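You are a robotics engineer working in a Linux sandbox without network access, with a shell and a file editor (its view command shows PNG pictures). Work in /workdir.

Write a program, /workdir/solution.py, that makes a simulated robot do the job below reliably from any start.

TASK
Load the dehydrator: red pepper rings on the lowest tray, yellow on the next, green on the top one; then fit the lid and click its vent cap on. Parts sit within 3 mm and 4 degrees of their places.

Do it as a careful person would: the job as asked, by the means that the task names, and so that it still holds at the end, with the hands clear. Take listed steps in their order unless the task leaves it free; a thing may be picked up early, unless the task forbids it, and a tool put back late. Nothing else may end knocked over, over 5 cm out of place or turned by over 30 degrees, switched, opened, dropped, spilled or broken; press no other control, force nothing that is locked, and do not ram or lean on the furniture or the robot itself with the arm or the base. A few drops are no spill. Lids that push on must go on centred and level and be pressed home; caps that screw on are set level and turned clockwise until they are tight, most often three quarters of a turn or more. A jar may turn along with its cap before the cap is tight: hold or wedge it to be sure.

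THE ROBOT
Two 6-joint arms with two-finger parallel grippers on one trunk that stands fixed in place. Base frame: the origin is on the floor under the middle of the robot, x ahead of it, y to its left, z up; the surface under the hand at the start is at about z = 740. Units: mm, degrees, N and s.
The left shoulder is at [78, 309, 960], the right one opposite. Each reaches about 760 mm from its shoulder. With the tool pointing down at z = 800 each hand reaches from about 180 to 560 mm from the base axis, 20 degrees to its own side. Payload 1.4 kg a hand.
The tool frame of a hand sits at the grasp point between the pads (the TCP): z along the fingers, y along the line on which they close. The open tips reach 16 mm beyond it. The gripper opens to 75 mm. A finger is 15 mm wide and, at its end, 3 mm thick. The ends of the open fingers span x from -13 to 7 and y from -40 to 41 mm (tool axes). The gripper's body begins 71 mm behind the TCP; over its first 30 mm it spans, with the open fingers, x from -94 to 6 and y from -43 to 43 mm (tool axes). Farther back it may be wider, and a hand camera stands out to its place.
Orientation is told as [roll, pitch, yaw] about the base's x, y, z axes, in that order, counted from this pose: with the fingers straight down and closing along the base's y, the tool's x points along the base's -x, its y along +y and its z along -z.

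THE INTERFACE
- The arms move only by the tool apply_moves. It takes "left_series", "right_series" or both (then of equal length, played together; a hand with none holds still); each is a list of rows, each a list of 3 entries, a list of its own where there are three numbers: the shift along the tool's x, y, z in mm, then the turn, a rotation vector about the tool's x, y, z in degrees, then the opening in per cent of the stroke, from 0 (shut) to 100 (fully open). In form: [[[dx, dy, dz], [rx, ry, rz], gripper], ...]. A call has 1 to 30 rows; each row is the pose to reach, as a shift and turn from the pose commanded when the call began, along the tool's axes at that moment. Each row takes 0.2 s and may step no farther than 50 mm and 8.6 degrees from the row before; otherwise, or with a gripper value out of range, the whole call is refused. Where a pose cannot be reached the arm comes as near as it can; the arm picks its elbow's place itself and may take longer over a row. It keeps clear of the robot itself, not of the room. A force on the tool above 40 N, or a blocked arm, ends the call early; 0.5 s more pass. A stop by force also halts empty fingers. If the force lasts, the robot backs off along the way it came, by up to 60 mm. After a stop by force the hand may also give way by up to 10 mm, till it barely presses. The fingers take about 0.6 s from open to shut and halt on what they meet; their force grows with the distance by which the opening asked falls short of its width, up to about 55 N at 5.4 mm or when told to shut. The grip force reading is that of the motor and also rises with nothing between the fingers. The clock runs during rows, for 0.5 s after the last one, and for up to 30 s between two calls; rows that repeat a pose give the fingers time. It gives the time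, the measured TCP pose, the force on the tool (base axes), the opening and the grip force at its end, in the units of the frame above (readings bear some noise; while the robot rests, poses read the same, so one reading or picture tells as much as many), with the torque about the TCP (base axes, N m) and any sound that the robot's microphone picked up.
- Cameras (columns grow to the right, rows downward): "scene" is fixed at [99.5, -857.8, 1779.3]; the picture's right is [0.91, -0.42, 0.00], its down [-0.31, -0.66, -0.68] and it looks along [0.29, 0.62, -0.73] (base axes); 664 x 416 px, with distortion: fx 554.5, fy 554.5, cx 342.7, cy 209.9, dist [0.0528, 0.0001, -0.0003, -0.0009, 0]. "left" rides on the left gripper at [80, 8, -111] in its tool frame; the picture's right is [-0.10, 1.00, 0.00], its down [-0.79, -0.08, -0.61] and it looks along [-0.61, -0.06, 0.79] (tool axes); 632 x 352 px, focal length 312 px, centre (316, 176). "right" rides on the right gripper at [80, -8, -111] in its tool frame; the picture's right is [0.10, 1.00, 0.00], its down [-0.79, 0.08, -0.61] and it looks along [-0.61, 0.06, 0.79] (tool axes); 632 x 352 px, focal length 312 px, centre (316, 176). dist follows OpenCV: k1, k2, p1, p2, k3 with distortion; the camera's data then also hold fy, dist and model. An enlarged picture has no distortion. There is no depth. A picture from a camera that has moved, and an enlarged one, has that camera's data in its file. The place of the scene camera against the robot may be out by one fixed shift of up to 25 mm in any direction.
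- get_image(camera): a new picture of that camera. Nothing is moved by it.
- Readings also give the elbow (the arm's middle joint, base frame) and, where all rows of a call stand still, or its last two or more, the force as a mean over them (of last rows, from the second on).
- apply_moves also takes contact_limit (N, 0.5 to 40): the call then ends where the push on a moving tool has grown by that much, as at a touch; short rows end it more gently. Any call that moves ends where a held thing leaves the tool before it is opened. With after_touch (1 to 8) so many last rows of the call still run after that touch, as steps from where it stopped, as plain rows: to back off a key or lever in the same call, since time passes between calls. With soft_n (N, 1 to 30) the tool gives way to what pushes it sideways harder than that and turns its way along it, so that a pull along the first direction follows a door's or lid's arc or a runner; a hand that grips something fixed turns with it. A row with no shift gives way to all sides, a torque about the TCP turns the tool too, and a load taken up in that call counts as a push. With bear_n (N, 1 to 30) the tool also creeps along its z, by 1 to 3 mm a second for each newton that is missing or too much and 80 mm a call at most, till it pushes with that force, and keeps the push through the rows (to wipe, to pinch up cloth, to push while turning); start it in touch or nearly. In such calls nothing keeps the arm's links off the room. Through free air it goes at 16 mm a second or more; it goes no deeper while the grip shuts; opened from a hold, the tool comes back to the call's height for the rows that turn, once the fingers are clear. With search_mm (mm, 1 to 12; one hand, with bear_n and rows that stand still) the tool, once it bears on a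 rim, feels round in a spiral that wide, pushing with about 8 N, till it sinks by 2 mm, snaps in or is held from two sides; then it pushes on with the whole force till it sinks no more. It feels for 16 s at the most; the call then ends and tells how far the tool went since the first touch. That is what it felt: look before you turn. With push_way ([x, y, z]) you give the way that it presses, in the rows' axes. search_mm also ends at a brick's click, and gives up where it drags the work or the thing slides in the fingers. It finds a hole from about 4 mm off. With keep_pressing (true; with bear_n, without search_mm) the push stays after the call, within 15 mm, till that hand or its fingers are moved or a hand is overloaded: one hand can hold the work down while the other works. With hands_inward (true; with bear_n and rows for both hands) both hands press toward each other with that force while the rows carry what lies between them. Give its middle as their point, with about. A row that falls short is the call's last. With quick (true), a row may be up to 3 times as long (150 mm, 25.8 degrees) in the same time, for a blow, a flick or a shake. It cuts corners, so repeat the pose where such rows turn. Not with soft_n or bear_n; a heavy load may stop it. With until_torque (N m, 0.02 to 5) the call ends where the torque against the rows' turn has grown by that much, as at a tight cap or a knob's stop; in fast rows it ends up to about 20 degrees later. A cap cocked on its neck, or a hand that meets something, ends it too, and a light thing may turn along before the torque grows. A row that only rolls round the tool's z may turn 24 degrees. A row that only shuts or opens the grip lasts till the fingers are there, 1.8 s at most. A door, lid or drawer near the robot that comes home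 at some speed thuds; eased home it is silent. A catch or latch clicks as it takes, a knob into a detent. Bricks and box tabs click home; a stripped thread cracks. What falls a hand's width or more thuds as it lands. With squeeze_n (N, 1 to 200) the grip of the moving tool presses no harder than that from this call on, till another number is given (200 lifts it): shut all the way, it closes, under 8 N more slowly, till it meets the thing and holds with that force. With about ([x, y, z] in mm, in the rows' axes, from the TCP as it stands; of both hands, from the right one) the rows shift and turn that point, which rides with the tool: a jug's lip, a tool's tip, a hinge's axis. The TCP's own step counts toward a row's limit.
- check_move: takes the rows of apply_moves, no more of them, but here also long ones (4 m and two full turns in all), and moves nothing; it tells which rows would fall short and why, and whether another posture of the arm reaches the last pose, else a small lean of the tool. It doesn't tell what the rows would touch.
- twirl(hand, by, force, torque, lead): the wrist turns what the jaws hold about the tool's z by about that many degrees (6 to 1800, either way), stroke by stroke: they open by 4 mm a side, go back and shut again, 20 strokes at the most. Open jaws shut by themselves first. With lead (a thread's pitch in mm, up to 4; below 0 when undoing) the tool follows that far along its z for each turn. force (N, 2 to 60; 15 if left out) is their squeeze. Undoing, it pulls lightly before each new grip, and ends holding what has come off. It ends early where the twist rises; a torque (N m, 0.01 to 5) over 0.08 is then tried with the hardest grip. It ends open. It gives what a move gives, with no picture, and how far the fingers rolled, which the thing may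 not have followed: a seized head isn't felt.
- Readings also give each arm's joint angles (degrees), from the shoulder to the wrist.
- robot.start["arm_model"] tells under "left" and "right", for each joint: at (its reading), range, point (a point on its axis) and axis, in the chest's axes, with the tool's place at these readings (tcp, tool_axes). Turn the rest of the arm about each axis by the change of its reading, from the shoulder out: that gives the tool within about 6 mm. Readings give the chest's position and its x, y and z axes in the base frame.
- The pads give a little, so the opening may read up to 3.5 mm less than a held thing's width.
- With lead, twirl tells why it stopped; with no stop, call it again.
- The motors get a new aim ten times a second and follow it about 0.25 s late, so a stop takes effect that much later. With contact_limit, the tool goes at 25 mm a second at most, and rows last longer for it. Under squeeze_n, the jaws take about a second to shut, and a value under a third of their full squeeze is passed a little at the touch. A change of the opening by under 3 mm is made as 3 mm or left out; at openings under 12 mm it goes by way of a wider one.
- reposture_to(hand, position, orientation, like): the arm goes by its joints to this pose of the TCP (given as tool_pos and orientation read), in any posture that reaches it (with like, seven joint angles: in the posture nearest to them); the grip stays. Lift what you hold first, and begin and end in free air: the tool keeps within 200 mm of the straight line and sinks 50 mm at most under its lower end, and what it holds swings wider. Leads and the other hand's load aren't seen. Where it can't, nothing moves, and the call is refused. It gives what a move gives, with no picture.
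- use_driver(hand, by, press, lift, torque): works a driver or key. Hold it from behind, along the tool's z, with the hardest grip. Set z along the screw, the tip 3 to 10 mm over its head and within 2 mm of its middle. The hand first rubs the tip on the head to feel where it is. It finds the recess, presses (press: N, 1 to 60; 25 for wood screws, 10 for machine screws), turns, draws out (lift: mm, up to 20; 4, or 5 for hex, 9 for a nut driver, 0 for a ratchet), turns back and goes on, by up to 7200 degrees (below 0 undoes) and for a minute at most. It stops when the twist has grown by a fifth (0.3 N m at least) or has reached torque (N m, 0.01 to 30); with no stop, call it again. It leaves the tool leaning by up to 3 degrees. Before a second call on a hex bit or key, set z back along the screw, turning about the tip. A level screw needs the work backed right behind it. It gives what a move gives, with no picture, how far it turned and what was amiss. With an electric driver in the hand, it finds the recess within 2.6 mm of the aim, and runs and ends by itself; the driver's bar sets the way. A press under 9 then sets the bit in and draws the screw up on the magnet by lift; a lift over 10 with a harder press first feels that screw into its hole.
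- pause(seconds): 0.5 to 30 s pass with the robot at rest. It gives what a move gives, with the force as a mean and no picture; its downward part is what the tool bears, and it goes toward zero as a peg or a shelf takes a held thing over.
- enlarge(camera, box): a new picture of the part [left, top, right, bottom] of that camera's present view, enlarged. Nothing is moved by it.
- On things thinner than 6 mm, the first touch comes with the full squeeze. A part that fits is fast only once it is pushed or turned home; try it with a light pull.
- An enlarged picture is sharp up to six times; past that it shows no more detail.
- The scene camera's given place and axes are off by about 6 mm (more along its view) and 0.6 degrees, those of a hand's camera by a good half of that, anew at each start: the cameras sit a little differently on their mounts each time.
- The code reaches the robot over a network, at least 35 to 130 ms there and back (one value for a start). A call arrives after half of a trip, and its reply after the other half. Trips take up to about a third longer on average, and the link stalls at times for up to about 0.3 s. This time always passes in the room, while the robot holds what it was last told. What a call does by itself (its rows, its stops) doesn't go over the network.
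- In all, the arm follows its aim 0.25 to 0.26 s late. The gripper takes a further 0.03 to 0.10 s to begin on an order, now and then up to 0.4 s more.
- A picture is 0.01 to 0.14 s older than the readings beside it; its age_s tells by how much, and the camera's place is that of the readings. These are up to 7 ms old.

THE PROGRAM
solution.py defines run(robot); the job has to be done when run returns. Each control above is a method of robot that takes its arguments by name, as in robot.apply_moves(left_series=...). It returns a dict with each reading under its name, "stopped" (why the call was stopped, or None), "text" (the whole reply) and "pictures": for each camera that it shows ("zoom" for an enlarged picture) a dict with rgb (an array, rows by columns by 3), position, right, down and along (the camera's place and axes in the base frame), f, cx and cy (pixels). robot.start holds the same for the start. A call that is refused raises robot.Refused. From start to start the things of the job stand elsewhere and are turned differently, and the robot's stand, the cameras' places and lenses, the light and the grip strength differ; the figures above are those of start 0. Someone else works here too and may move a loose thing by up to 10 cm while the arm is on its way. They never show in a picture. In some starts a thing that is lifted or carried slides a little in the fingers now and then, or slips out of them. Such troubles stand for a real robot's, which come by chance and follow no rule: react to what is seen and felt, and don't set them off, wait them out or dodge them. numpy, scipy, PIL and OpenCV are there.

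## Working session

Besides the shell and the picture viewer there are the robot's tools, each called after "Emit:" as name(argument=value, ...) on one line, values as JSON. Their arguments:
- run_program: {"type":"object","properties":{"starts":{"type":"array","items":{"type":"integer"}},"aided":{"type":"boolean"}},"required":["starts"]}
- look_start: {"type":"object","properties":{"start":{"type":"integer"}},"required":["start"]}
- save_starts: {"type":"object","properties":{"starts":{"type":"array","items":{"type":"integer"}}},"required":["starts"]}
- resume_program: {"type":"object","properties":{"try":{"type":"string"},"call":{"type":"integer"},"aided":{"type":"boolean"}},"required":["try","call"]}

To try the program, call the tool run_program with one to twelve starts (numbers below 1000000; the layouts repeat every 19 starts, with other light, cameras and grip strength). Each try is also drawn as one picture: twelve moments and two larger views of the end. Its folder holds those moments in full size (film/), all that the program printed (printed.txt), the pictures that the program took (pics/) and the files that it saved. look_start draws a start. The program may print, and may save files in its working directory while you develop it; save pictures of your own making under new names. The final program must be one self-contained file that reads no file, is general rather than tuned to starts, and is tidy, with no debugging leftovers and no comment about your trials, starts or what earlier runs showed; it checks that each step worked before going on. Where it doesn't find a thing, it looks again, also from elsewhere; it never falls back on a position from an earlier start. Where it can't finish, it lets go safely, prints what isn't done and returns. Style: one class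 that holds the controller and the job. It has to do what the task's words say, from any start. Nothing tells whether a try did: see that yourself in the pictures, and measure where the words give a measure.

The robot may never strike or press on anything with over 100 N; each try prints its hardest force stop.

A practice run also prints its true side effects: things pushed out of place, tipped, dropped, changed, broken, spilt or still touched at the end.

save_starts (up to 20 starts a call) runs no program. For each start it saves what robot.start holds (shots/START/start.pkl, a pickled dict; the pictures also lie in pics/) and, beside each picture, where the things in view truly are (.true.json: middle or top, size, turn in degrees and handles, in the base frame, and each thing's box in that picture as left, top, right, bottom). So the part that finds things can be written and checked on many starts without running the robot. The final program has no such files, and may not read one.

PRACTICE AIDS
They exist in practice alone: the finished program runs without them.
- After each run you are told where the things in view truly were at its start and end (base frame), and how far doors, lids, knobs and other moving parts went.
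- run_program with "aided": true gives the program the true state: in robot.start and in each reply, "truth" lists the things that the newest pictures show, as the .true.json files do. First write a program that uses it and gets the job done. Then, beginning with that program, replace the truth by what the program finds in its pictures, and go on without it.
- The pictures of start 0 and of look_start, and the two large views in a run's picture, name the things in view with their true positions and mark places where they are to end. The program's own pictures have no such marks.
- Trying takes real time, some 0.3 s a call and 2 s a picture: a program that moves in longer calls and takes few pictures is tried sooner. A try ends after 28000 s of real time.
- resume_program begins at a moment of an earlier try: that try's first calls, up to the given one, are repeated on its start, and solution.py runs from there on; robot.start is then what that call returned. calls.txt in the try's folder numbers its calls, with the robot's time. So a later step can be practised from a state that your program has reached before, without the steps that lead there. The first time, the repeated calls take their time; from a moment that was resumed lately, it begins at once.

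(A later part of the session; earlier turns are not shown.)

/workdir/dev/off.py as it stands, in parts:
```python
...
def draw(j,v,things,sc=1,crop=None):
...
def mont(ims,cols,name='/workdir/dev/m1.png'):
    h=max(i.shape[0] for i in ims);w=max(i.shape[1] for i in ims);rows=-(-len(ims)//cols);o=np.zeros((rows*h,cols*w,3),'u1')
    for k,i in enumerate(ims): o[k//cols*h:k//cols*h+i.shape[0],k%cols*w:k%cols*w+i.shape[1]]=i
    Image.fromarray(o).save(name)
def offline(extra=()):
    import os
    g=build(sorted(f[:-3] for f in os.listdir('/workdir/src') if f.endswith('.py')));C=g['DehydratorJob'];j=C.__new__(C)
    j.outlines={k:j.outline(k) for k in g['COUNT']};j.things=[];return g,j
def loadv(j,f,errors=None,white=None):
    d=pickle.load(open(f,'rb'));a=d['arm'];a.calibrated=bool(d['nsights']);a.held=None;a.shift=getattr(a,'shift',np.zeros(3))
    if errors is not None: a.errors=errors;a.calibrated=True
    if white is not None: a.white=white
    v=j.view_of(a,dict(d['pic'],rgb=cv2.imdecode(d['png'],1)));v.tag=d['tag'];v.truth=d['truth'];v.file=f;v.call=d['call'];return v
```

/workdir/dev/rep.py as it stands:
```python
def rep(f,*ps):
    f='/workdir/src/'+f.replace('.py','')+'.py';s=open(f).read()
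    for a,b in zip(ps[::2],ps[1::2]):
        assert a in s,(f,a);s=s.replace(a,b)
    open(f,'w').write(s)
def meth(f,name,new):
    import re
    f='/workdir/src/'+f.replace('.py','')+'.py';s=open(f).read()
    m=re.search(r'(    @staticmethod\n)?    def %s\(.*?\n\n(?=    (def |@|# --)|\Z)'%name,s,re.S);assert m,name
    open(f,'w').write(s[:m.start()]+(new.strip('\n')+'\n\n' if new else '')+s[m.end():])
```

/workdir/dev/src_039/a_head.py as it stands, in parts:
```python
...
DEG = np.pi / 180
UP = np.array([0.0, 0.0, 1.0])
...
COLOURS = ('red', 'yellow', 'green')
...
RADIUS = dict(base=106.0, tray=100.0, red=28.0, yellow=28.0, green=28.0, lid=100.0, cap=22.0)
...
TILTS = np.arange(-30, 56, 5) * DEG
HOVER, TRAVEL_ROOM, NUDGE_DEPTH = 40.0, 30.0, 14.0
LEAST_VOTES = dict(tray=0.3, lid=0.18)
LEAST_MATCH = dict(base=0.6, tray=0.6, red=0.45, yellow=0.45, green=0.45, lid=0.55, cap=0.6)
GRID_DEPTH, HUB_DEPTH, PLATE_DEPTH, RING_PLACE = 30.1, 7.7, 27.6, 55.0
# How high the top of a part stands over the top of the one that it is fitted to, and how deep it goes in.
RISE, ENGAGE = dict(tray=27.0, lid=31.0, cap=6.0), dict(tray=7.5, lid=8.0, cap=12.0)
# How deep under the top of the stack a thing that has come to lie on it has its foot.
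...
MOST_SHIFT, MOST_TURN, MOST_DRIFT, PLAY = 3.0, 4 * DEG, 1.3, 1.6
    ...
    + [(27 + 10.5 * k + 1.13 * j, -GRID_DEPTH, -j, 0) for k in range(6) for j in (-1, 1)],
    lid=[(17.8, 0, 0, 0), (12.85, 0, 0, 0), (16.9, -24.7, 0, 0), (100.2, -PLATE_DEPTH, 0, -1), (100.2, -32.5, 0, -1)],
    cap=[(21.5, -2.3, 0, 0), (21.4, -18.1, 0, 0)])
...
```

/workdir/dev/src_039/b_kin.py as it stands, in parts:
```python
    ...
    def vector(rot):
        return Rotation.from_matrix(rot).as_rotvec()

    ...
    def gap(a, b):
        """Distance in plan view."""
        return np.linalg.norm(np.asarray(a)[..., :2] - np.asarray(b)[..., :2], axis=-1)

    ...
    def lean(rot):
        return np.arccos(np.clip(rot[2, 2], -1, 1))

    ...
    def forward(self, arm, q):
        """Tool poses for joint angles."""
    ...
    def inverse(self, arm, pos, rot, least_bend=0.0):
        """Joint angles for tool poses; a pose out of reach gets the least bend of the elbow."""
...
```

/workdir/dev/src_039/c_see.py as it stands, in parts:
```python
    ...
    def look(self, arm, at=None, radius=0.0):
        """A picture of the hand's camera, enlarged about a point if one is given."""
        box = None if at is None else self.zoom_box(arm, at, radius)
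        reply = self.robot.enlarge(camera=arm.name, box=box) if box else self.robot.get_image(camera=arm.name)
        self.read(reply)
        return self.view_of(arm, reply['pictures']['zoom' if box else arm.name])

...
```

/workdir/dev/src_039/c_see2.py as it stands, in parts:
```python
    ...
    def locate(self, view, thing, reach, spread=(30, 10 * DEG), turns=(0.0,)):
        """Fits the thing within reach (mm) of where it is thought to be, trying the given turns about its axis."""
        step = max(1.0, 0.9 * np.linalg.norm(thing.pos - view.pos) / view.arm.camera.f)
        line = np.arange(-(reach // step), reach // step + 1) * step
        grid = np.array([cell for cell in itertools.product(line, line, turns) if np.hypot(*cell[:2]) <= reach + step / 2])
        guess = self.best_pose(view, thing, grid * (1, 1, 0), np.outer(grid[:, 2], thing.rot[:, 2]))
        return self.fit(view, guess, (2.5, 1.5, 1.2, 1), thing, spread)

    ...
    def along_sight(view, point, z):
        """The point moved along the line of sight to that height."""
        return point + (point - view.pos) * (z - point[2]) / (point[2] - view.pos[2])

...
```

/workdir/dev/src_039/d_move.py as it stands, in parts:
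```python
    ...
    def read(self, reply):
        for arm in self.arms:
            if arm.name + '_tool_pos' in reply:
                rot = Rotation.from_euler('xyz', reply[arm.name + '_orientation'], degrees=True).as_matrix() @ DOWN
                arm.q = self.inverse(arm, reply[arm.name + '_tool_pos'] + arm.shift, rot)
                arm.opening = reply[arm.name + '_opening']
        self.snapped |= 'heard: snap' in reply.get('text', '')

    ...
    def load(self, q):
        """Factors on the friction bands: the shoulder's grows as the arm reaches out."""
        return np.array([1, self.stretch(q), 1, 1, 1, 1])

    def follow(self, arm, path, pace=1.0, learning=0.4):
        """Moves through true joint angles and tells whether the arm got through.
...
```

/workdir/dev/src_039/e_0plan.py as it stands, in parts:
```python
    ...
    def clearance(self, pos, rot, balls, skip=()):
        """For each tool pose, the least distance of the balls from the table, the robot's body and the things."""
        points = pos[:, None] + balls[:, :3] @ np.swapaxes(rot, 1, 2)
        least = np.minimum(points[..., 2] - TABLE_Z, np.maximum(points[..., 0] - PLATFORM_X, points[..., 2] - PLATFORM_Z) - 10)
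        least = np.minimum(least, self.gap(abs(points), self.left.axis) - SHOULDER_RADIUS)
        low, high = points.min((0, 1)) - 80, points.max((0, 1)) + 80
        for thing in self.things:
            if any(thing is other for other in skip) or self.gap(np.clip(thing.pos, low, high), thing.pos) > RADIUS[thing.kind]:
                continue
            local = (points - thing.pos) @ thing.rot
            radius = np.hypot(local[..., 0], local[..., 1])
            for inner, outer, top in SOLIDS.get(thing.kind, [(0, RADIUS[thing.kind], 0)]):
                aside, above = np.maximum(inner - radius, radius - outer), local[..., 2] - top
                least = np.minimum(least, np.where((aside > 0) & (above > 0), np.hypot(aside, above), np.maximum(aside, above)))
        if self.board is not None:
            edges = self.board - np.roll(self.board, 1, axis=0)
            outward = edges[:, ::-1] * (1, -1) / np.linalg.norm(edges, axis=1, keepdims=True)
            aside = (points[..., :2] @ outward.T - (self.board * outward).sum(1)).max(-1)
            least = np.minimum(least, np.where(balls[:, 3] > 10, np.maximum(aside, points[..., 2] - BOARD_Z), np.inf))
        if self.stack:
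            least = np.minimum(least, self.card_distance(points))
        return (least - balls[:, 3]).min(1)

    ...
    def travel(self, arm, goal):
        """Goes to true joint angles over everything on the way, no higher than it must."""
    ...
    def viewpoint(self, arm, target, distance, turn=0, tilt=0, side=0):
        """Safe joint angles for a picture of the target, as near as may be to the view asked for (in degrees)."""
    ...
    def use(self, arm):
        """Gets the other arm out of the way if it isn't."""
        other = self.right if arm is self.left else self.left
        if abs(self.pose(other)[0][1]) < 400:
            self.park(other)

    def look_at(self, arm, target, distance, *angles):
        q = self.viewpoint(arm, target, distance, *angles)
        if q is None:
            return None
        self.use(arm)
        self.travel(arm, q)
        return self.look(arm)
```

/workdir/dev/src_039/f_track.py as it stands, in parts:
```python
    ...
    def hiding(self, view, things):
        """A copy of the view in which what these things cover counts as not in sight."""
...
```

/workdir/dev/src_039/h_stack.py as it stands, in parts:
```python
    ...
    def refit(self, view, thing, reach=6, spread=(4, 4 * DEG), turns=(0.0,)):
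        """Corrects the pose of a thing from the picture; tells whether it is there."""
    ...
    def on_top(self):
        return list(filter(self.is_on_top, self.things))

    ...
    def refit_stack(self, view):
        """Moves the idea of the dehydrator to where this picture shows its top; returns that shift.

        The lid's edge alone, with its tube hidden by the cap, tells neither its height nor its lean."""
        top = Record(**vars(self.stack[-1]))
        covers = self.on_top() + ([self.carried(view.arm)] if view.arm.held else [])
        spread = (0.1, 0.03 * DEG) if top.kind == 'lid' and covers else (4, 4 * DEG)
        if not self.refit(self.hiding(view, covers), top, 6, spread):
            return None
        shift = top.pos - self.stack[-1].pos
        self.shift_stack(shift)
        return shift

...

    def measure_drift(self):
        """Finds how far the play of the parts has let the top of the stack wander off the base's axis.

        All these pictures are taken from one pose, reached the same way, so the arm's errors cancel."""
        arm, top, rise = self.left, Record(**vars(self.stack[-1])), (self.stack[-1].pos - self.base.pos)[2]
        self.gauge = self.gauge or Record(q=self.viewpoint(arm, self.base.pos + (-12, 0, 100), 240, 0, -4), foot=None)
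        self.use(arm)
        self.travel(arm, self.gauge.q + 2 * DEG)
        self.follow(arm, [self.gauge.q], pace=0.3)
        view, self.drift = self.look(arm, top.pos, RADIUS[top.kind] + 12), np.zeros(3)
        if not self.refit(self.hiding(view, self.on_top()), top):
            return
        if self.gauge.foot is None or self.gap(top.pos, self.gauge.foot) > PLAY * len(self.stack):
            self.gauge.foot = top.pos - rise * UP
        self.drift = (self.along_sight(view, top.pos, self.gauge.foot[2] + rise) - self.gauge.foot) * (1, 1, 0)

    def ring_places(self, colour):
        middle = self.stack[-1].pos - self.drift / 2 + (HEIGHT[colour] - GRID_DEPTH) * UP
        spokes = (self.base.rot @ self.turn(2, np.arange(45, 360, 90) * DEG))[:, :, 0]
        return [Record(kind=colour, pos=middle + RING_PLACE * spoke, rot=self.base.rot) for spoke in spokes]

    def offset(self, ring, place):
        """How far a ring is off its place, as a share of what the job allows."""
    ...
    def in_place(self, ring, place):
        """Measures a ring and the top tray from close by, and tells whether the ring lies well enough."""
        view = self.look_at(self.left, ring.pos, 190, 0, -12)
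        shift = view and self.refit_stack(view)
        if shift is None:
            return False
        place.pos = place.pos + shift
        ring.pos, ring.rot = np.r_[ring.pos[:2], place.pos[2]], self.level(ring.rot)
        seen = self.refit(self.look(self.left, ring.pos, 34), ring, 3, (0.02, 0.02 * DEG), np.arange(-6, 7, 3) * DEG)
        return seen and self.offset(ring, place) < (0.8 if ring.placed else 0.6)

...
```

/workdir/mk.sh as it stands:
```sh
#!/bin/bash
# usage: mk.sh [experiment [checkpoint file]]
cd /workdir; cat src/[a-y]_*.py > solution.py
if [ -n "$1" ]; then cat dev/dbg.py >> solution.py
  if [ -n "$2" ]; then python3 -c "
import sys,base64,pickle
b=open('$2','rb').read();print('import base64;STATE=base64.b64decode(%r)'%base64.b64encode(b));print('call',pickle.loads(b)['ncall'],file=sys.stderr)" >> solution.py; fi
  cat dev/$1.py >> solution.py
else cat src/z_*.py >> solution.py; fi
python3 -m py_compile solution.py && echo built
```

View /workdir/dev/m1.png

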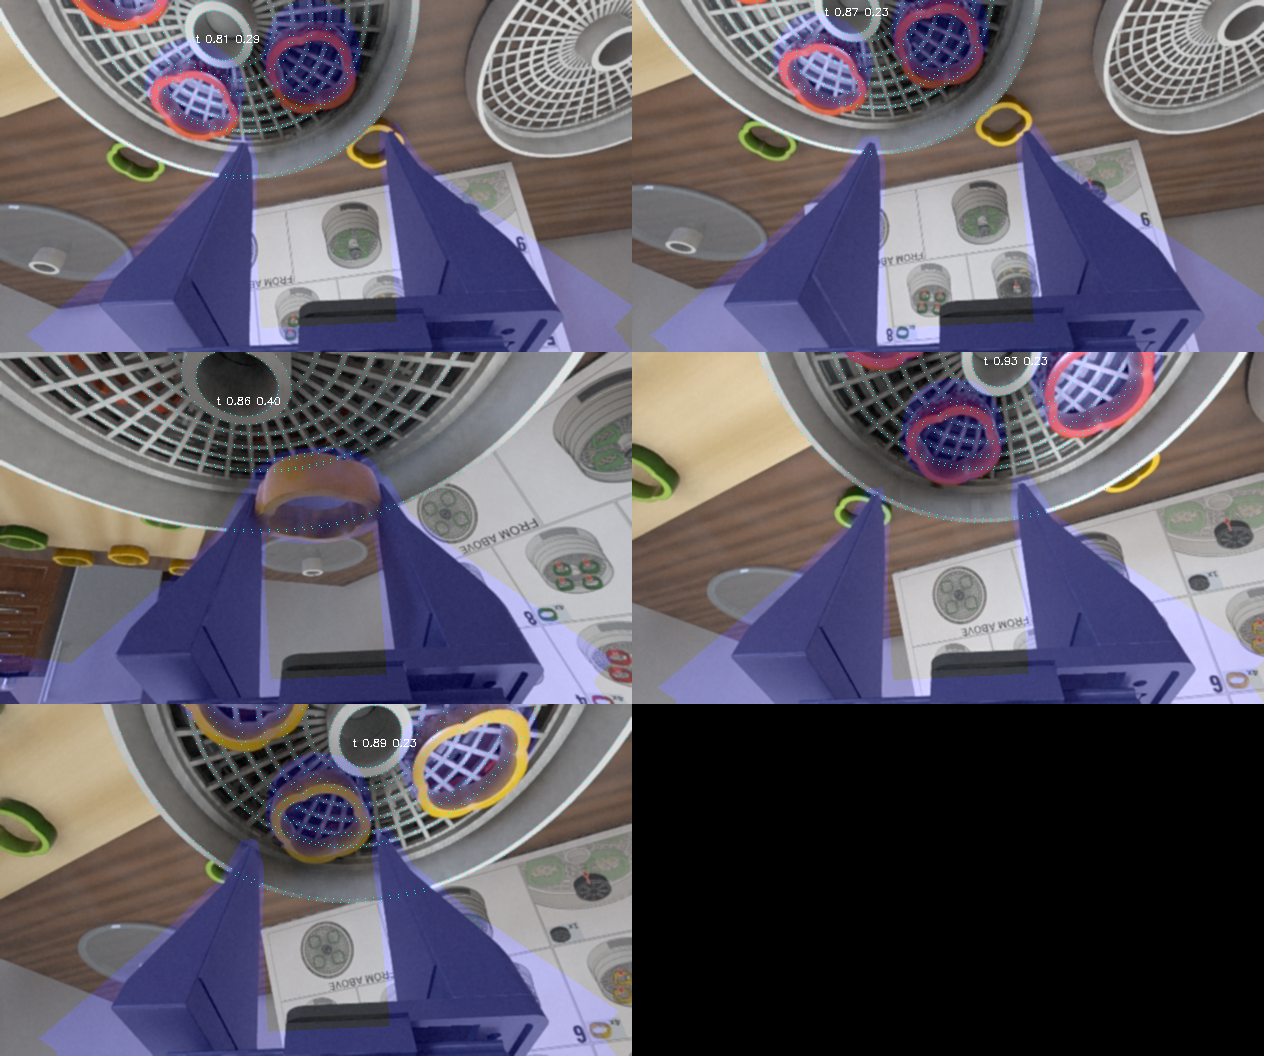

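```bash
cd /workdir/dev; cat > s4.py <<'E'
from off import *
g,j=offline();globals().update(g)
R='/workdir/runs/035_start38/';ims=[]
for k,near in ((153,(540,137)),(315,(540,137))):
    d=pickle.load(open(R+'v%03d.pkl'%k,'rb'));j.things=d['things'];j.stack=d['stack'];j.base=j.stack[0]
    v=loadv(j,R+'v%03d.pkl'%k)
    ring=min([t for t in j.on_top() if t.kind in COLOURS],key=lambda t:j.gap(t.pos,near));print(k,ring.pos,j.stack[-1].pos,v.f,v.centre,v.shape)
    ims.append(draw(j,v,[ring,j.stack[-1]]))
    for reach,sp in ((3,(0.02,0.02*DEG)),(6,(0.02,0.02*DEG)),(6,(3,3*DEG))):
        f=j.locate(v,ring,reach,sp,np.arange(-6,7,3)*DEG);print('  ',reach,f.pos-ring.pos,round(j.lean(f.rot)/DEG,1),round(f.match,2),round(f.shown,2))
        if reach==3: ims.append(draw(j,v,[f]))
mont(ims,2)
E
python3 s4.py; sed -n 552,566p ../runs/035_start38/log.txt | cut -c1-170
```

```text
153 [541.24 137.72 815.21] [503.42 175.79 829.31] 1086.2 [296.3 487.4] (352, 632)
   3 [ 3.49 -1.38  0.  ] 0.0 0.41 1.0
   6 [ 3.49 -1.37  0.  ] 0.0 0.42 1.0
   6 [ 2.4  -0.97  1.8 ] 0.0 0.59 1.0
315 [543.66 134.96 844.64] [504.93 173.56 858.74] 1108.2 [299.5 390.6] (352, 632)
   3 [ 3.13 -1.5   0.  ] 0.0 0.24 1.0
   6 [ 3.15 -1.52  0.  ] 0.0 0.23 1.0
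   6 [ 1.14 -0.65  3.4 ] 0.6 0.65 0.98
   refit v310 tray [499.7 175.2 855.5] yaw -70.1 lean 0.2 d [ 1.3 -0.1  0.8] m 0.89 s 0.34  | true [513. 168. 856.] -60.0 0
   refit v311 yellow [460.1 136.2 841.4] yaw 92.0 lean 0.0 d [-0.7  0.1  0. ] m 0.65 s 1.00  | true [473. 130. 842.] -88.0 0
>in_place 724 yellow [536.7 213.9 841.4] yaw 0.8 lean 0.1 yellow [538.5 214.2 841.4] yaw -179.5 lean 0.0
   refit v312 tray [501.4 174.4 856.2] yaw -69.8 lean 0.2 d [ 1.7 -0.8  0.7] m 0.92 s 0.33  | true [513. 168. 856.] -60.0 0
   refit v313 yellow [538.9 212.9 842.1] yaw -0.0 lean 0.0 d [ 0.4 -0.3  0. ] m 0.61 s 1.00  | true [550. 207. 842.] -91.0 0
>in_place 727 yellow [540.1 135.8 842.1] yaw 90.9 lean 0.1 yellow [540.9 135.6 842.1] yaw -179.5 lean 0.0
   refit v314 tray [504.9 173.6 858.7] yaw -70.0 lean 0.3 d [ 3.5 -0.9  2.5] m 0.88 s 0.23  | true [513. 168. 856.] -60.0 0
   refit v315 yellow [543.7 135.  844.6] yaw 90.9 lean 0.0 d [ 3.1 -1.5  0. ] m 0.24 s 1.00 FAIL | true [551. 129. 842.] 1.0 0
<in_place FAILED
<check_rings empty 1
>take 730 left yellow [543.7 135.  844.6] yaw 90.9 lean 0.0 cost 4.9 tilt 15
   refit v316 yellow [541.2 136.4 844.3] yaw 90.7 lean 0.4 d [-2.5  1.5 -0.3] m 0.69 s 1.00  | true [551. 129. 842.] 1.0 0
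   refit v317 yellow [538.6 134.8 843.3] yaw 90.6 lean 0.2 d [-2.6 -1.6 -1.1] m 0.73 s 1.00  | true [551. 129. 842.] 1.0 0
   settle 1 moves [-1.   0.6  0.6] [-0.4  0.5  0.1]
   grip 737 0 -> 54.5 4.4
```

View /workdir/dev/m1.png

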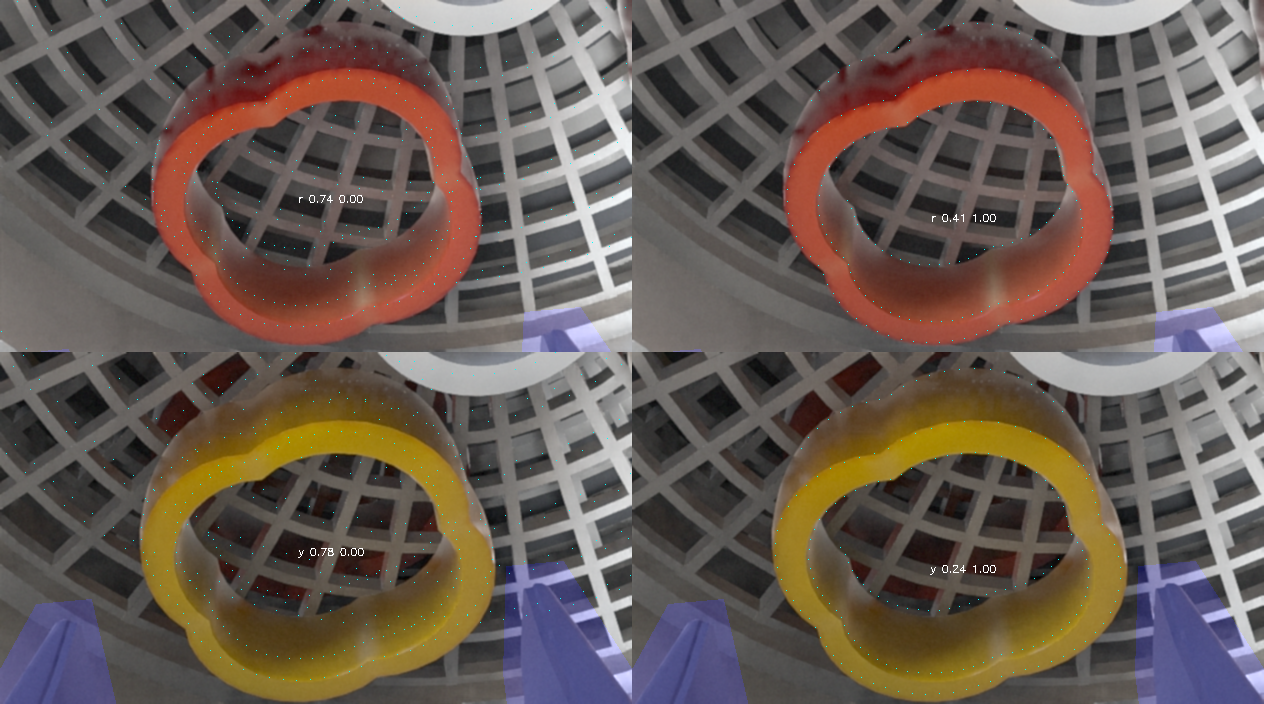

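```bash
cd /workdir/dev; cat > s5.py <<'E'
from off import *
g,j=offline();globals().update(g)
R='/workdir/runs/035_start38/';ims=[]
for k,near in ((153,(540,137)),(315,(540,137)),(313,(540,213)),(311,(460,137))):
  for kk in (k-1,k):
    d=pickle.load(open(R+'v%03d.pkl'%k,'rb'));j.things=d['things'];j.stack=d['stack'];j.base=j.stack[0]
    v=loadv(j,R+'v%03d.pkl'%kk);dd=pickle.load(open(R+'v%03d.pkl'%kk,'rb'))
    ring=min([t for t in j.on_top() if t.kind in COLOURS],key=lambda t:j.gap(t.pos,near));top=j.stack[-1]
    print(kk,v.pos,dd['pic']['position'],dd['pic'].get('age_s'),np.degrees(v.q))
    f=j.locate(v,ring,6,(4,3*DEG),np.arange(-6,7,3)*DEG);print('   ring',f.pos-ring.pos,round(j.lean(f.rot)/DEG,1),round(f.match,2),round(f.shown,2))
    f=j.locate(j.hiding(v,j.on_top()),top,6,(4,3*DEG));print('   tray',f.pos-top.pos,round(j.lean(f.rot)/DEG,1),round(f.match,2),round(f.shown,2))
E
python3 s5.py
```

```text
152 [441.21 175.33 964.9 ] [442.5 167.3 966.9] 0.034 [ -19.11   54.49   32.07 -103.82   -2.09    3.26]
   ring [ 1.59 -0.71  0.94] 0.4 0.67 1.0
   tray [ 0.01 -0.   -0.02] 0.2 0.93 0.23
153 [441.21 175.33 964.9 ] [442.  167.5 966.6] 0.045 [ -19.11   54.49   32.07 -103.82   -2.09    3.26]
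   ring [ 2.39 -0.97  1.82] 0.1 0.57 1.0
   tray [ 0.99 -0.3   0.39] 0.5 0.8 0.08
314 [442.22 174.22 980.17] [443.3 166.  980.8] 0.038 [-19.26  58.34  22.12 -95.79  -1.71   3.25]
   ring [-0.73  0.03  1.49] 0.7 0.63 0.99
   tray [0.   0.01 0.02] 0.3 0.91 0.24
315 [442.22 174.22 980.17] [443.  166.3 980.2] 0.048 [-19.26  58.34  22.12 -95.79  -1.71   3.25]
   ring [ 1.07 -0.62  3.5 ] 0.6 0.67 0.98
   tray [ 1.7  -0.69  1.56] 0.8 0.85 0.07
312 [ 422.78  242.52 1030.21] [ 426.1  236.6 1031.3] 0.048 [ -9.97  48.86  29.34 -90.61  -1.99   2.8 ]
   ring [-0.21 -0.02  1.2 ] 1.0 0.64 1.0
   tray [ 0.   -0.01  0.02] 0.2 0.91 0.32
313 [ 422.78  242.52 1030.21] [ 426.1  236.6 1031.3] 0.048 [ -9.97  48.86  29.34 -90.61  -1.99   2.8 ]
   ring [-0.45 -0.03  1.64] 0.7 0.7 1.0
   tray [ 0.08  0.04 -0.1 ] 0.1 0.82 0.08
310 [ 377.33  175.72 1045.08] [ 377.7  168.1 1045.7] 0.047 [-22.52  45.91  34.56 -85.19  -1.82   3.42]
   ring [-0.63 -0.05  1.56] 2.2 0.72 1.0
   tray [ 0.   -0.02  0.01] 0.1 0.88 0.35
311 [ 377.33  175.72 1045.08] [ 377.7  168.1 1045.9] 0.044 [-22.52  45.91  34.56 -85.19  -1.82   3.42]
   ring [-1.16  0.39  1.54] 1.3 0.75 1.0
   tray [-0.36  0.19 -0.69] 0.2 0.74 0.08
```

```bash
cd /workdir/dev; cat > s6.py <<'E'
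from off import *
g,j=offline();globals().update(g)
rows=[]
for R in sorted(glob.glob('/workdir/runs/035_start*')):
    prev=None;out=[]
    for f in sorted(glob.glob(R+'/v*.pkl'))[3:]:
        d=pickle.load(open(f,'rb'));a=d['arm'];p=d['pic']
        pos,rot=j.forward(a,a.q);pos=pos-a.shift
        l,_,r=np.linalg.svd(np.array([p['right'],p['down'],p['along']]).T);C=l@r
        rot2=C@a.camera.axes.T;pos2=np.array(p['position'])-rot2@a.camera.mount
        q2=j.inverse(a,pos2+a.shift,rot2)
        out.append(np.r_[np.linalg.norm(pos2-pos),np.linalg.norm(j.vector(rot2@rot.T))/DEG,(q2-a.q)/DEG,a.q/DEG,int(f[-7:-4])])
    out=np.array(out);print(R[-7:],len(out),np.percentile(out[:,0],[50,90,99,100]),np.percentile(out[:,1],[50,90,99,100]),(out[:,0]>.6).sum())
    for o in out[out[:,0]>.9][:5]: print('     ',o.round(2))
print(p)
E
python3 s6.py
```

```text
start21 355 [0.6  1.39 1.94 4.1 ] [0.08 0.12 0.16 0.22] 178
      [   1.03    0.07    0.17    0.19   -0.08   -0.03   -0.08   -0.22    5.99   -8.46  104.08 -114.68  -16.16  -39.49    6.  ]
      [  1.14   0.08   0.11   0.29  -0.36   0.14  -0.07  -0.1   -1.7   17.5   69.71 -92.37  -8.58 -59.4    7.  ]
      [   1.06    0.08   -0.09   -0.39    0.83   -0.49    0.08    0.04   28.93   49.52   34.15 -109.17   -0.09   -1.02   28.  ]
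      [  1.28   0.11  -0.11  -0.45   0.78  -0.39   0.07   0.04  38.35  40.77  40.8  -89.98   0.29  -1.43  29.  ]
      [  1.49   0.01  -0.1   -0.32   0.42  -0.1   -0.     0.1   54.38  23.51  64.97 -90.2    0.54  -1.87  30.  ]
start22 354 [0.56 1.33 1.8  2.09] [0.07 0.11 0.17 0.28] 165
      [   1.14    0.05   -0.07   -0.2     0.17    0.08   -0.01    0.06  -12.84  -11.49  107.1  -115.13   15.61   37.41    4.  ]
      [  1.04   0.11  -0.18   0.11  -0.09  -0.05   0.09   0.25  12.05  16.62  71.86 -93.12  -8.53 -59.53   7.  ]
      [   1.1     0.06   -0.05   -0.56    1.04   -0.45    0.06    0.08   54.71   50.85   19.7  -100.85    0.6     0.51   11.  ]
      [   1.66    0.18   -0.07   -0.35    0.75   -0.19    0.04    0.16   40.48   50.     24.71 -102.49   21.33   34.76   12.  ]
      [   1.33    0.14   -0.03   -0.35    0.67   -0.26    0.11    0.12   54.87   46.78   40.92 -123.2     0.42    0.59   15.  ]
start23 340 [0.75 1.84 2.94 3.05] [0.06 0.1  0.13 0.3 ] 210
      [   0.94    0.08    0.     -0.19    0.04    0.13    0.06   -0.05  -21.38  -11.04  106.04 -114.29   15.74   37.78    4.  ]
      [   1.29    0.05    0.04   -0.31    0.15    0.13   -0.04   -0.01   11.6    -9.6   104.83 -114.11  -16.37  -39.92    6.  ]
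      [  1.93   0.07  -0.08  -0.41   0.42  -0.03  -0.05   0.04   3.47  16.22  71.32 -92.48  -8.71 -59.12   7.  ]
      [   0.94    0.06   -0.08   -0.23    0.04    0.17    0.1     0.07   -4.67  -16.58  120.63 -134.04   -0.61   -0.89   10.  ]
      [  1.24   0.07   0.08  -0.31   0.5   -0.17   0.03  -0.07  53.74  43.13  28.67 -98.29   0.74   0.68  11.  ]
start25 366 [0.62 1.49 2.63 3.23] [0.07 0.12 0.19 0.32] 196
      [   1.04    0.11   -0.13   -0.2     0.1     0.08    0.13    0.06   24.19    1.39   95.   -116.39  -15.32  -36.61    6.  ]
      [  1.43   0.08   0.02  -0.35   0.49  -0.12   0.06  -0.07  18.02  29.27  53.28 -87.8   -8.4  -57.83   7.  ]
      [   1.04    0.05    0.09   -0.25    0.41   -0.19   -0.08   -0.1    54.44   51.57   40.73 -136.7     0.3     0.61   15.  ]
      [  1.2    0.04   0.01   0.25  -0.35   0.06   0.    -0.02  54.02  23.51  65.96 -88.13   1.25   2.08  30.  ]
      [   0.98    0.14   -0.13   -0.24    0.2     0.      0.09   -0.01   20.02   -2.25  119.61 -141.21  -14.77  -27.69   33.  ]
start28 356 [0.59 1.68 2.69 2.79] [0.07 0.12 0.16 0.18] 174
      [   1.17    0.07    0.27   -0.07    0.14   -0.     -0.16   -0.26    4.16   -8.04  104.61 -115.62  -16.18  -39.1     6.  ]
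      [  1.6    0.18   0.33  -0.04   0.04   0.07  -0.2   -0.31  -3.34  17.52  70.44 -93.25  -8.62 -59.44   7.  ]
      [   0.91    0.03    0.03   -0.01    0.2    -0.18   -0.03   -0.    -12.01  -14.36  119.94 -135.58   -0.2    -0.69   10.  ]
      [  1.14   0.06  -0.     0.16  -0.37   0.14   0.     0.02  52.75  18.84  70.77 -90.85  -2.68   0.85  24.  ]
      [   1.21    0.05   -0.14    0.1    -0.07   -0.03    0.1     0.14   28.7    49.66   34.91 -105.61    1.55    4.29   28.  ]
start29 353 [0.56 1.21 1.8  2.02] [0.13 0.24 0.3  0.32] 157
      [  1.35   0.18  -0.18  -0.14   0.13  -0.17  -0.08   0.24  -4.38  11.8   77.8  -94.59  -8.45 -59.84   7.  ]
      [  1.1    0.16   0.12  -0.11   0.23   0.01  -0.09  -0.02  51.35  40.7   29.37 -92.07   0.54   0.6   11.  ]
      [  1.04   0.21   0.06  -0.14   0.22   0.07  -0.13   0.08  37.82  37.38  37.36 -95.69  16.27  35.8   12.  ]
      [  1.21   0.19   0.13   0.04  -0.05   0.25  -0.03  -0.13  67.15  32.38  39.79 -91.57 -20.55 -15.07  16.  ]
      [  1.14   0.14   0.08  -0.28   0.41  -0.08  -0.14  -0.02  34.4   34.62  36.9  -89.78  21.1   17.18  17.  ]
start30 351 [0.6  1.5  2.56 4.83] [0.06 0.11 0.2  0.68] 176
      [   1.27    0.06    0.02   -0.25    0.12    0.14   -0.06   -0.04    2.83   -1.52   95.79 -113.72  -15.52  -37.15    6.  ]
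      [  1.58   0.06  -0.1   -0.34   0.39  -0.06   0.06   0.13  -3.59  25.33  56.83 -87.51  -8.34 -58.3    7.  ]
      [   1.12    0.08   -0.      0.29   -0.72    0.4     0.01   -0.07   28.81   50.69   31.6  -109.73   -2.39    0.79   28.  ]
      [  1.36   0.02   0.03   0.47  -0.88   0.42  -0.03  -0.02  38.1   40.69  40.16 -91.78  -1.93   0.89  29.  ]
      [  1.75   0.05   0.05   0.45  -0.67   0.26  -0.04  -0.05  53.89  23.53  64.81 -92.25  -1.57   0.41  30.  ]
start32 348 [0.48 1.29 2.07 2.36] [0.08 0.12 0.17 0.19] 156
      [   1.13    0.05    0.11   -0.28    0.22    0.04   -0.03   -0.12   14.07  -17.36  110.54 -111.67  -16.83  -42.18    6.  ]
      [  1.5    0.08   0.12  -0.3    0.39  -0.08   0.02  -0.19   4.49   8.37  80.92 -94.    -8.6  -60.55   7.  ]
      [  1.14   0.13  -0.06   0.28  -0.37   0.13  -0.08  -0.04  54.04  23.19  66.34 -89.01  -2.02   2.16  30.  ]
      [  1.01   0.07  -0.06   0.25  -0.22   0.03  -0.04   0.05  42.82   8.13  82.24 -89.14  -2.34   1.68  37.  ]
      [   1.19    0.04    0.01    0.21   -0.34    0.12   -0.04   -0.01   41.61   32.35   91.65 -122.86   -1.64    1.9    40.  ]
start36 341 [0.65 1.75 2.5  3.14] [0.07 0.11 0.17 0.39] 180
      [   1.52    0.06   -0.1    -0.39    0.19    0.11    0.04    0.14    6.37  -14.82  109.69 -113.26  -17.09  -41.48    6.  ]
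      [  1.66   0.09   0.    -0.39   0.38  -0.03  -0.08   0.02  -3.14  10.55  78.89 -94.55  -8.6  -59.66   7.  ]
      [   0.91    0.1     0.     -0.24    0.12    0.1    -0.1     0.    -12.06  -16.86  118.29 -127.43   -0.26   -0.94   10.  ]
      [  0.93   0.1    0.13  -0.18   0.22  -0.08  -0.14  -0.09  54.88  34.2   39.86 -96.17   0.4   -0.26  11.  ]
      [  2.37   0.29   0.17  -0.6    1.38  -0.58  -0.19  -0.2   42.89  43.91  21.62 -85.6   13.49  35.25  12.  ]
start38 459 [0.49 1.14 2.18 4.32] [0.07 0.13 0.32 0.6 ] 174
      [  1.3    0.07   0.05  -0.29   0.46  -0.09   0.03  -0.08  -2.55  34.85  42.08 -85.34 -16.08 -61.57   7.  ]
      [  1.81   0.28   0.07  -0.06  -0.28   0.07  -0.09  -0.01  57.73  44.98  18.8  -83.17 -12.81 -33.61  14.  ]
      [  0.95   0.12   0.13   0.24  -0.38   0.27  -0.06  -0.07  62.4   31.57  40.71 -92.18 -20.34 -14.94  16.  ]
      [  0.92   0.06   0.14   0.05   0.01  -0.04  -0.03  -0.19  48.81  21.4   68.32 -89.01   0.59   0.69  24.  ]
      [   1.27    0.13    0.07    0.28   -0.7     0.39   -0.09    0.05   28.89   49.25   33.7  -111.66   -2.15    2.3    28.  ]
{'position': array([ 361.4,  212.3, 1089.8]), 'right': array([ 0.34,  0.94, -0.02]), 'down': array([ 0.55, -0.18,  0.81]), 'along': array([ 0.76, -0.28, -0.58]), 'f': 1502.9, 'cx': 270.2, 'cy': 414.7, 'age_s': 0.041}
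```

```bash
cd /workdir/dev; cat > s7.py <<'E'
from off import *
g,j=offline();globals().update(g)
for R in sorted(glob.glob('/workdir/runs/035_start*')):
    prev=None;out=[]
    for f in sorted(glob.glob(R+'/v*.pkl'))[3:]:
        d=pickle.load(open(f,'rb'));a=d['arm'];p=d['pic']
        if prev and np.allclose(prev[0],a.q):
            out.append((np.linalg.norm(p['position']-prev[1]),p['position']-prev[1],(a.q/DEG).round(),f[-7:-4],d['tag']))
        prev=(a.q,p['position'])
    x=np.array([o[0] for o in out]);print(R[-7:],len(out),np.percentile(x,[50,90,100]),(x>.25).sum())
    for o in sorted(out,key=lambda o:-o[0])[:4]:
        if o[0]>.25: print('     ',*o[1:])
E
python3 s7.py; grep -n "" ../runs/035_start38/calls.txt | sed -n 725,730p
```

```text
start21 95 [0.   0.1  0.32] 1
      [0.1 0.3 0. ] [ -17.   41.   68. -119.   -3.  -26.] 128 guide
start22 92 [0.  0.1 0.2] 0
start23 89 [0.   0.14 0.2 ] 0
start25 88 [0.   0.14 0.3 ] 1
      [0.  0.3 0. ] [  2.  37.  52. -90.   1.   3.] 226 in_place
start28 95 [0.   0.12 0.22] 0
start29 91 [0.   0.1  0.24] 0
start30 88 [0.   0.1  0.22] 0
start32 87 [0.   0.14 0.22] 0
start36 84 [0.   0.13 0.2 ] 0
start38 120 [0.   0.17 0.92] 5
      [-0.4  0.2 -0.8] [-14.  58.  32. -94.  -2. 107.] 140 guide
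      [-0.3  0.3 -0.6] [-19.  58.  22. -96.  -2.   3.] 315 in_place
      [-0.5  0.2 -0.3] [ -19.   54.   32. -104.   -2.    3.] 153 in_place
      [-0.1  0.1  0.4] [ -20.   51.   46. -100.   -2.   23.] 099 guide
725:725 1369.3 s apply_moves
726:726 1369.3 s get_image
727:727 1369.4 s enlarge
728:728 1372.2 s apply_moves
729:729 1372.3 s get_image
730:730 1372.4 s enlarge
```

```bash
cd /workdir/dev; cat > s8.py <<'E'
from rep import *
rep('a_head','PLATE_DEPTH, RING_PLACE = 30.1, 7.7, 27.6, 55.0','PLATE_DEPTH, RING_PLACE = 30.1, 7.7, 28.6, 55.0',
 "lid=[(17.8, 0, 0, 0), (12.85, 0, 0, 0), (16.9, -24.7, 0, 0), (100.2, -PLATE_DEPTH, 0, -1), (100.2, -32.5, 0, -1)],",
 "lid=[(17.85, 0, 0, 0), (13.0, 0, 0, 0), (17.65, -22.4, 0, 0), (100, -PLATE_DEPTH, 0, -1), (100, -33.5, 0, -1)],",
 "dict(tray=27.0, lid=31.0, cap=6.0)","dict(tray=27.0, lid=31.5, cap=6.0)",
 "HOVER, TRAVEL_ROOM, NUDGE_DEPTH = 40.0, 30.0, 14.0","HOVER, TRAVEL_ROOM, STACK_ROOM, NUDGE_DEPTH = 40.0, 30.0, 4.0, 14.0")
rep('e_0plan',"""                aside, above = np.maximum(inner - radius, radius - outer), local[..., 2] - top
""","""                outer += STACK_ROOM if outer > 50 and getattr(thing, 'placed', False) else 0
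                aside, above = np.maximum(inner - radius, radius - outer), local[..., 2] - top
""")
rep('h_stack',"""        if not self.refit(self.hiding(view, covers), top, 6, spread):
            return None""","""        if not any(self.refit(self.hiding(view, covers), top, reach, spread) for reach in (6, 12)):
            return None""",
"""        view = self.look_at(self.left, ring.pos, 190, 0, -12)
        shift = view and self.refit_stack(view)
""","""        view = self.look_at(self.left, ring.pos, 190, 0, -12, rest=True)
        shift = view and self.refit_stack(view)
""")
rep('e_0plan',"""    def look_at(self, arm, target, distance, *angles):""","""    def look_at(self, arm, target, distance, *angles, rest=False):""",
"""        self.travel(arm, q)
        return self.look(arm)""","""        self.travel(arm, q)
        if rest:
            self.read(self.robot.pause(seconds=1))
        return self.look(arm)""")
meth('h_stack','measure_drift','''
    def measure_drift(self):
        """Finds how far the play of the parts has let the top of the stack wander off the base's axis.

        All these pictures are taken from one pose, reached the same way, so the arm's errors cancel."""
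        arm, rise, places = self.left, (self.stack[-1].pos - self.base.pos)[2], []
        self.gauge = self.gauge or Record(q=self.viewpoint(arm, self.base.pos + (-12, 0, 100), 240, 0, -4), foot=None)
        self.use(arm)
        for _ in range(2):
            top = Record(**vars(self.stack[-1]))
            self.travel(arm, self.gauge.q + 2 * DEG)
            self.follow(arm, [self.gauge.q], pace=0.3)
            view = self.look(arm, top.pos, RADIUS[top.kind] + 12)
            if self.refit(self.hiding(view, self.on_top()), top):
                places.append(top.pos)
        self.drift = np.zeros(3)
        if places:
            middle = np.mean(places, 0)
            if self.gauge.foot is None or self.gap(middle, self.gauge.foot) > PLAY * len(self.stack):
                self.gauge.foot = middle - rise * UP
            self.drift = (self.along_sight(view, middle, self.gauge.foot[2] + rise) - self.gauge.foot) * (1, 1, 0)
''')
E
python3 s8.py; cd ..; grep -n "placed" src/*.py | grep -n "Record(" ; grep -n "cost_there\|there = Record" src/*.py; ./mk.sh full
```

```text
5:src/h_stack.py:33:                self.things.append(Record(**vars(found), placed=False, range=0.0))
16:src/j_job.py:125:        tall = Record(kind='base', pos=self.base.pos + (3 * RISE['tray'] + 5) * UP, rot=np.eye(3), placed=True)
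src/g_grip.py:64:    def cost_there(self, arm, thing, there):
src/g_grip.py:79:            total = cost[best] + self.cost_there(self.left, thing, there)
src/g_grip.py:105:                there = Record(kind=thing.kind, pos=points[-1], rot=thing.rot)
src/g_grip.py:107:                cost = min(*(self.cost_there(arm, thing, there) for arm in self.arms), 25 - gain / 10 if gain > 20 else np.inf)
src/i_hand.py:164:            there = Record(pos=target.pos + places[odds.argmax()], rot=target.rot)
built
```

```bash
cd /workdir/dev; python3 - <<'E'
from rep import *
rep('e_0plan',"""                outer += STACK_ROOM if outer > 50 and getattr(thing, 'placed', False) else 0
""","""                outer += STACK_ROOM * (outer > 50 and any(thing is part for part in self.stack))
""")
E
cd ..; ./mk.sh full
```

```text
built
```

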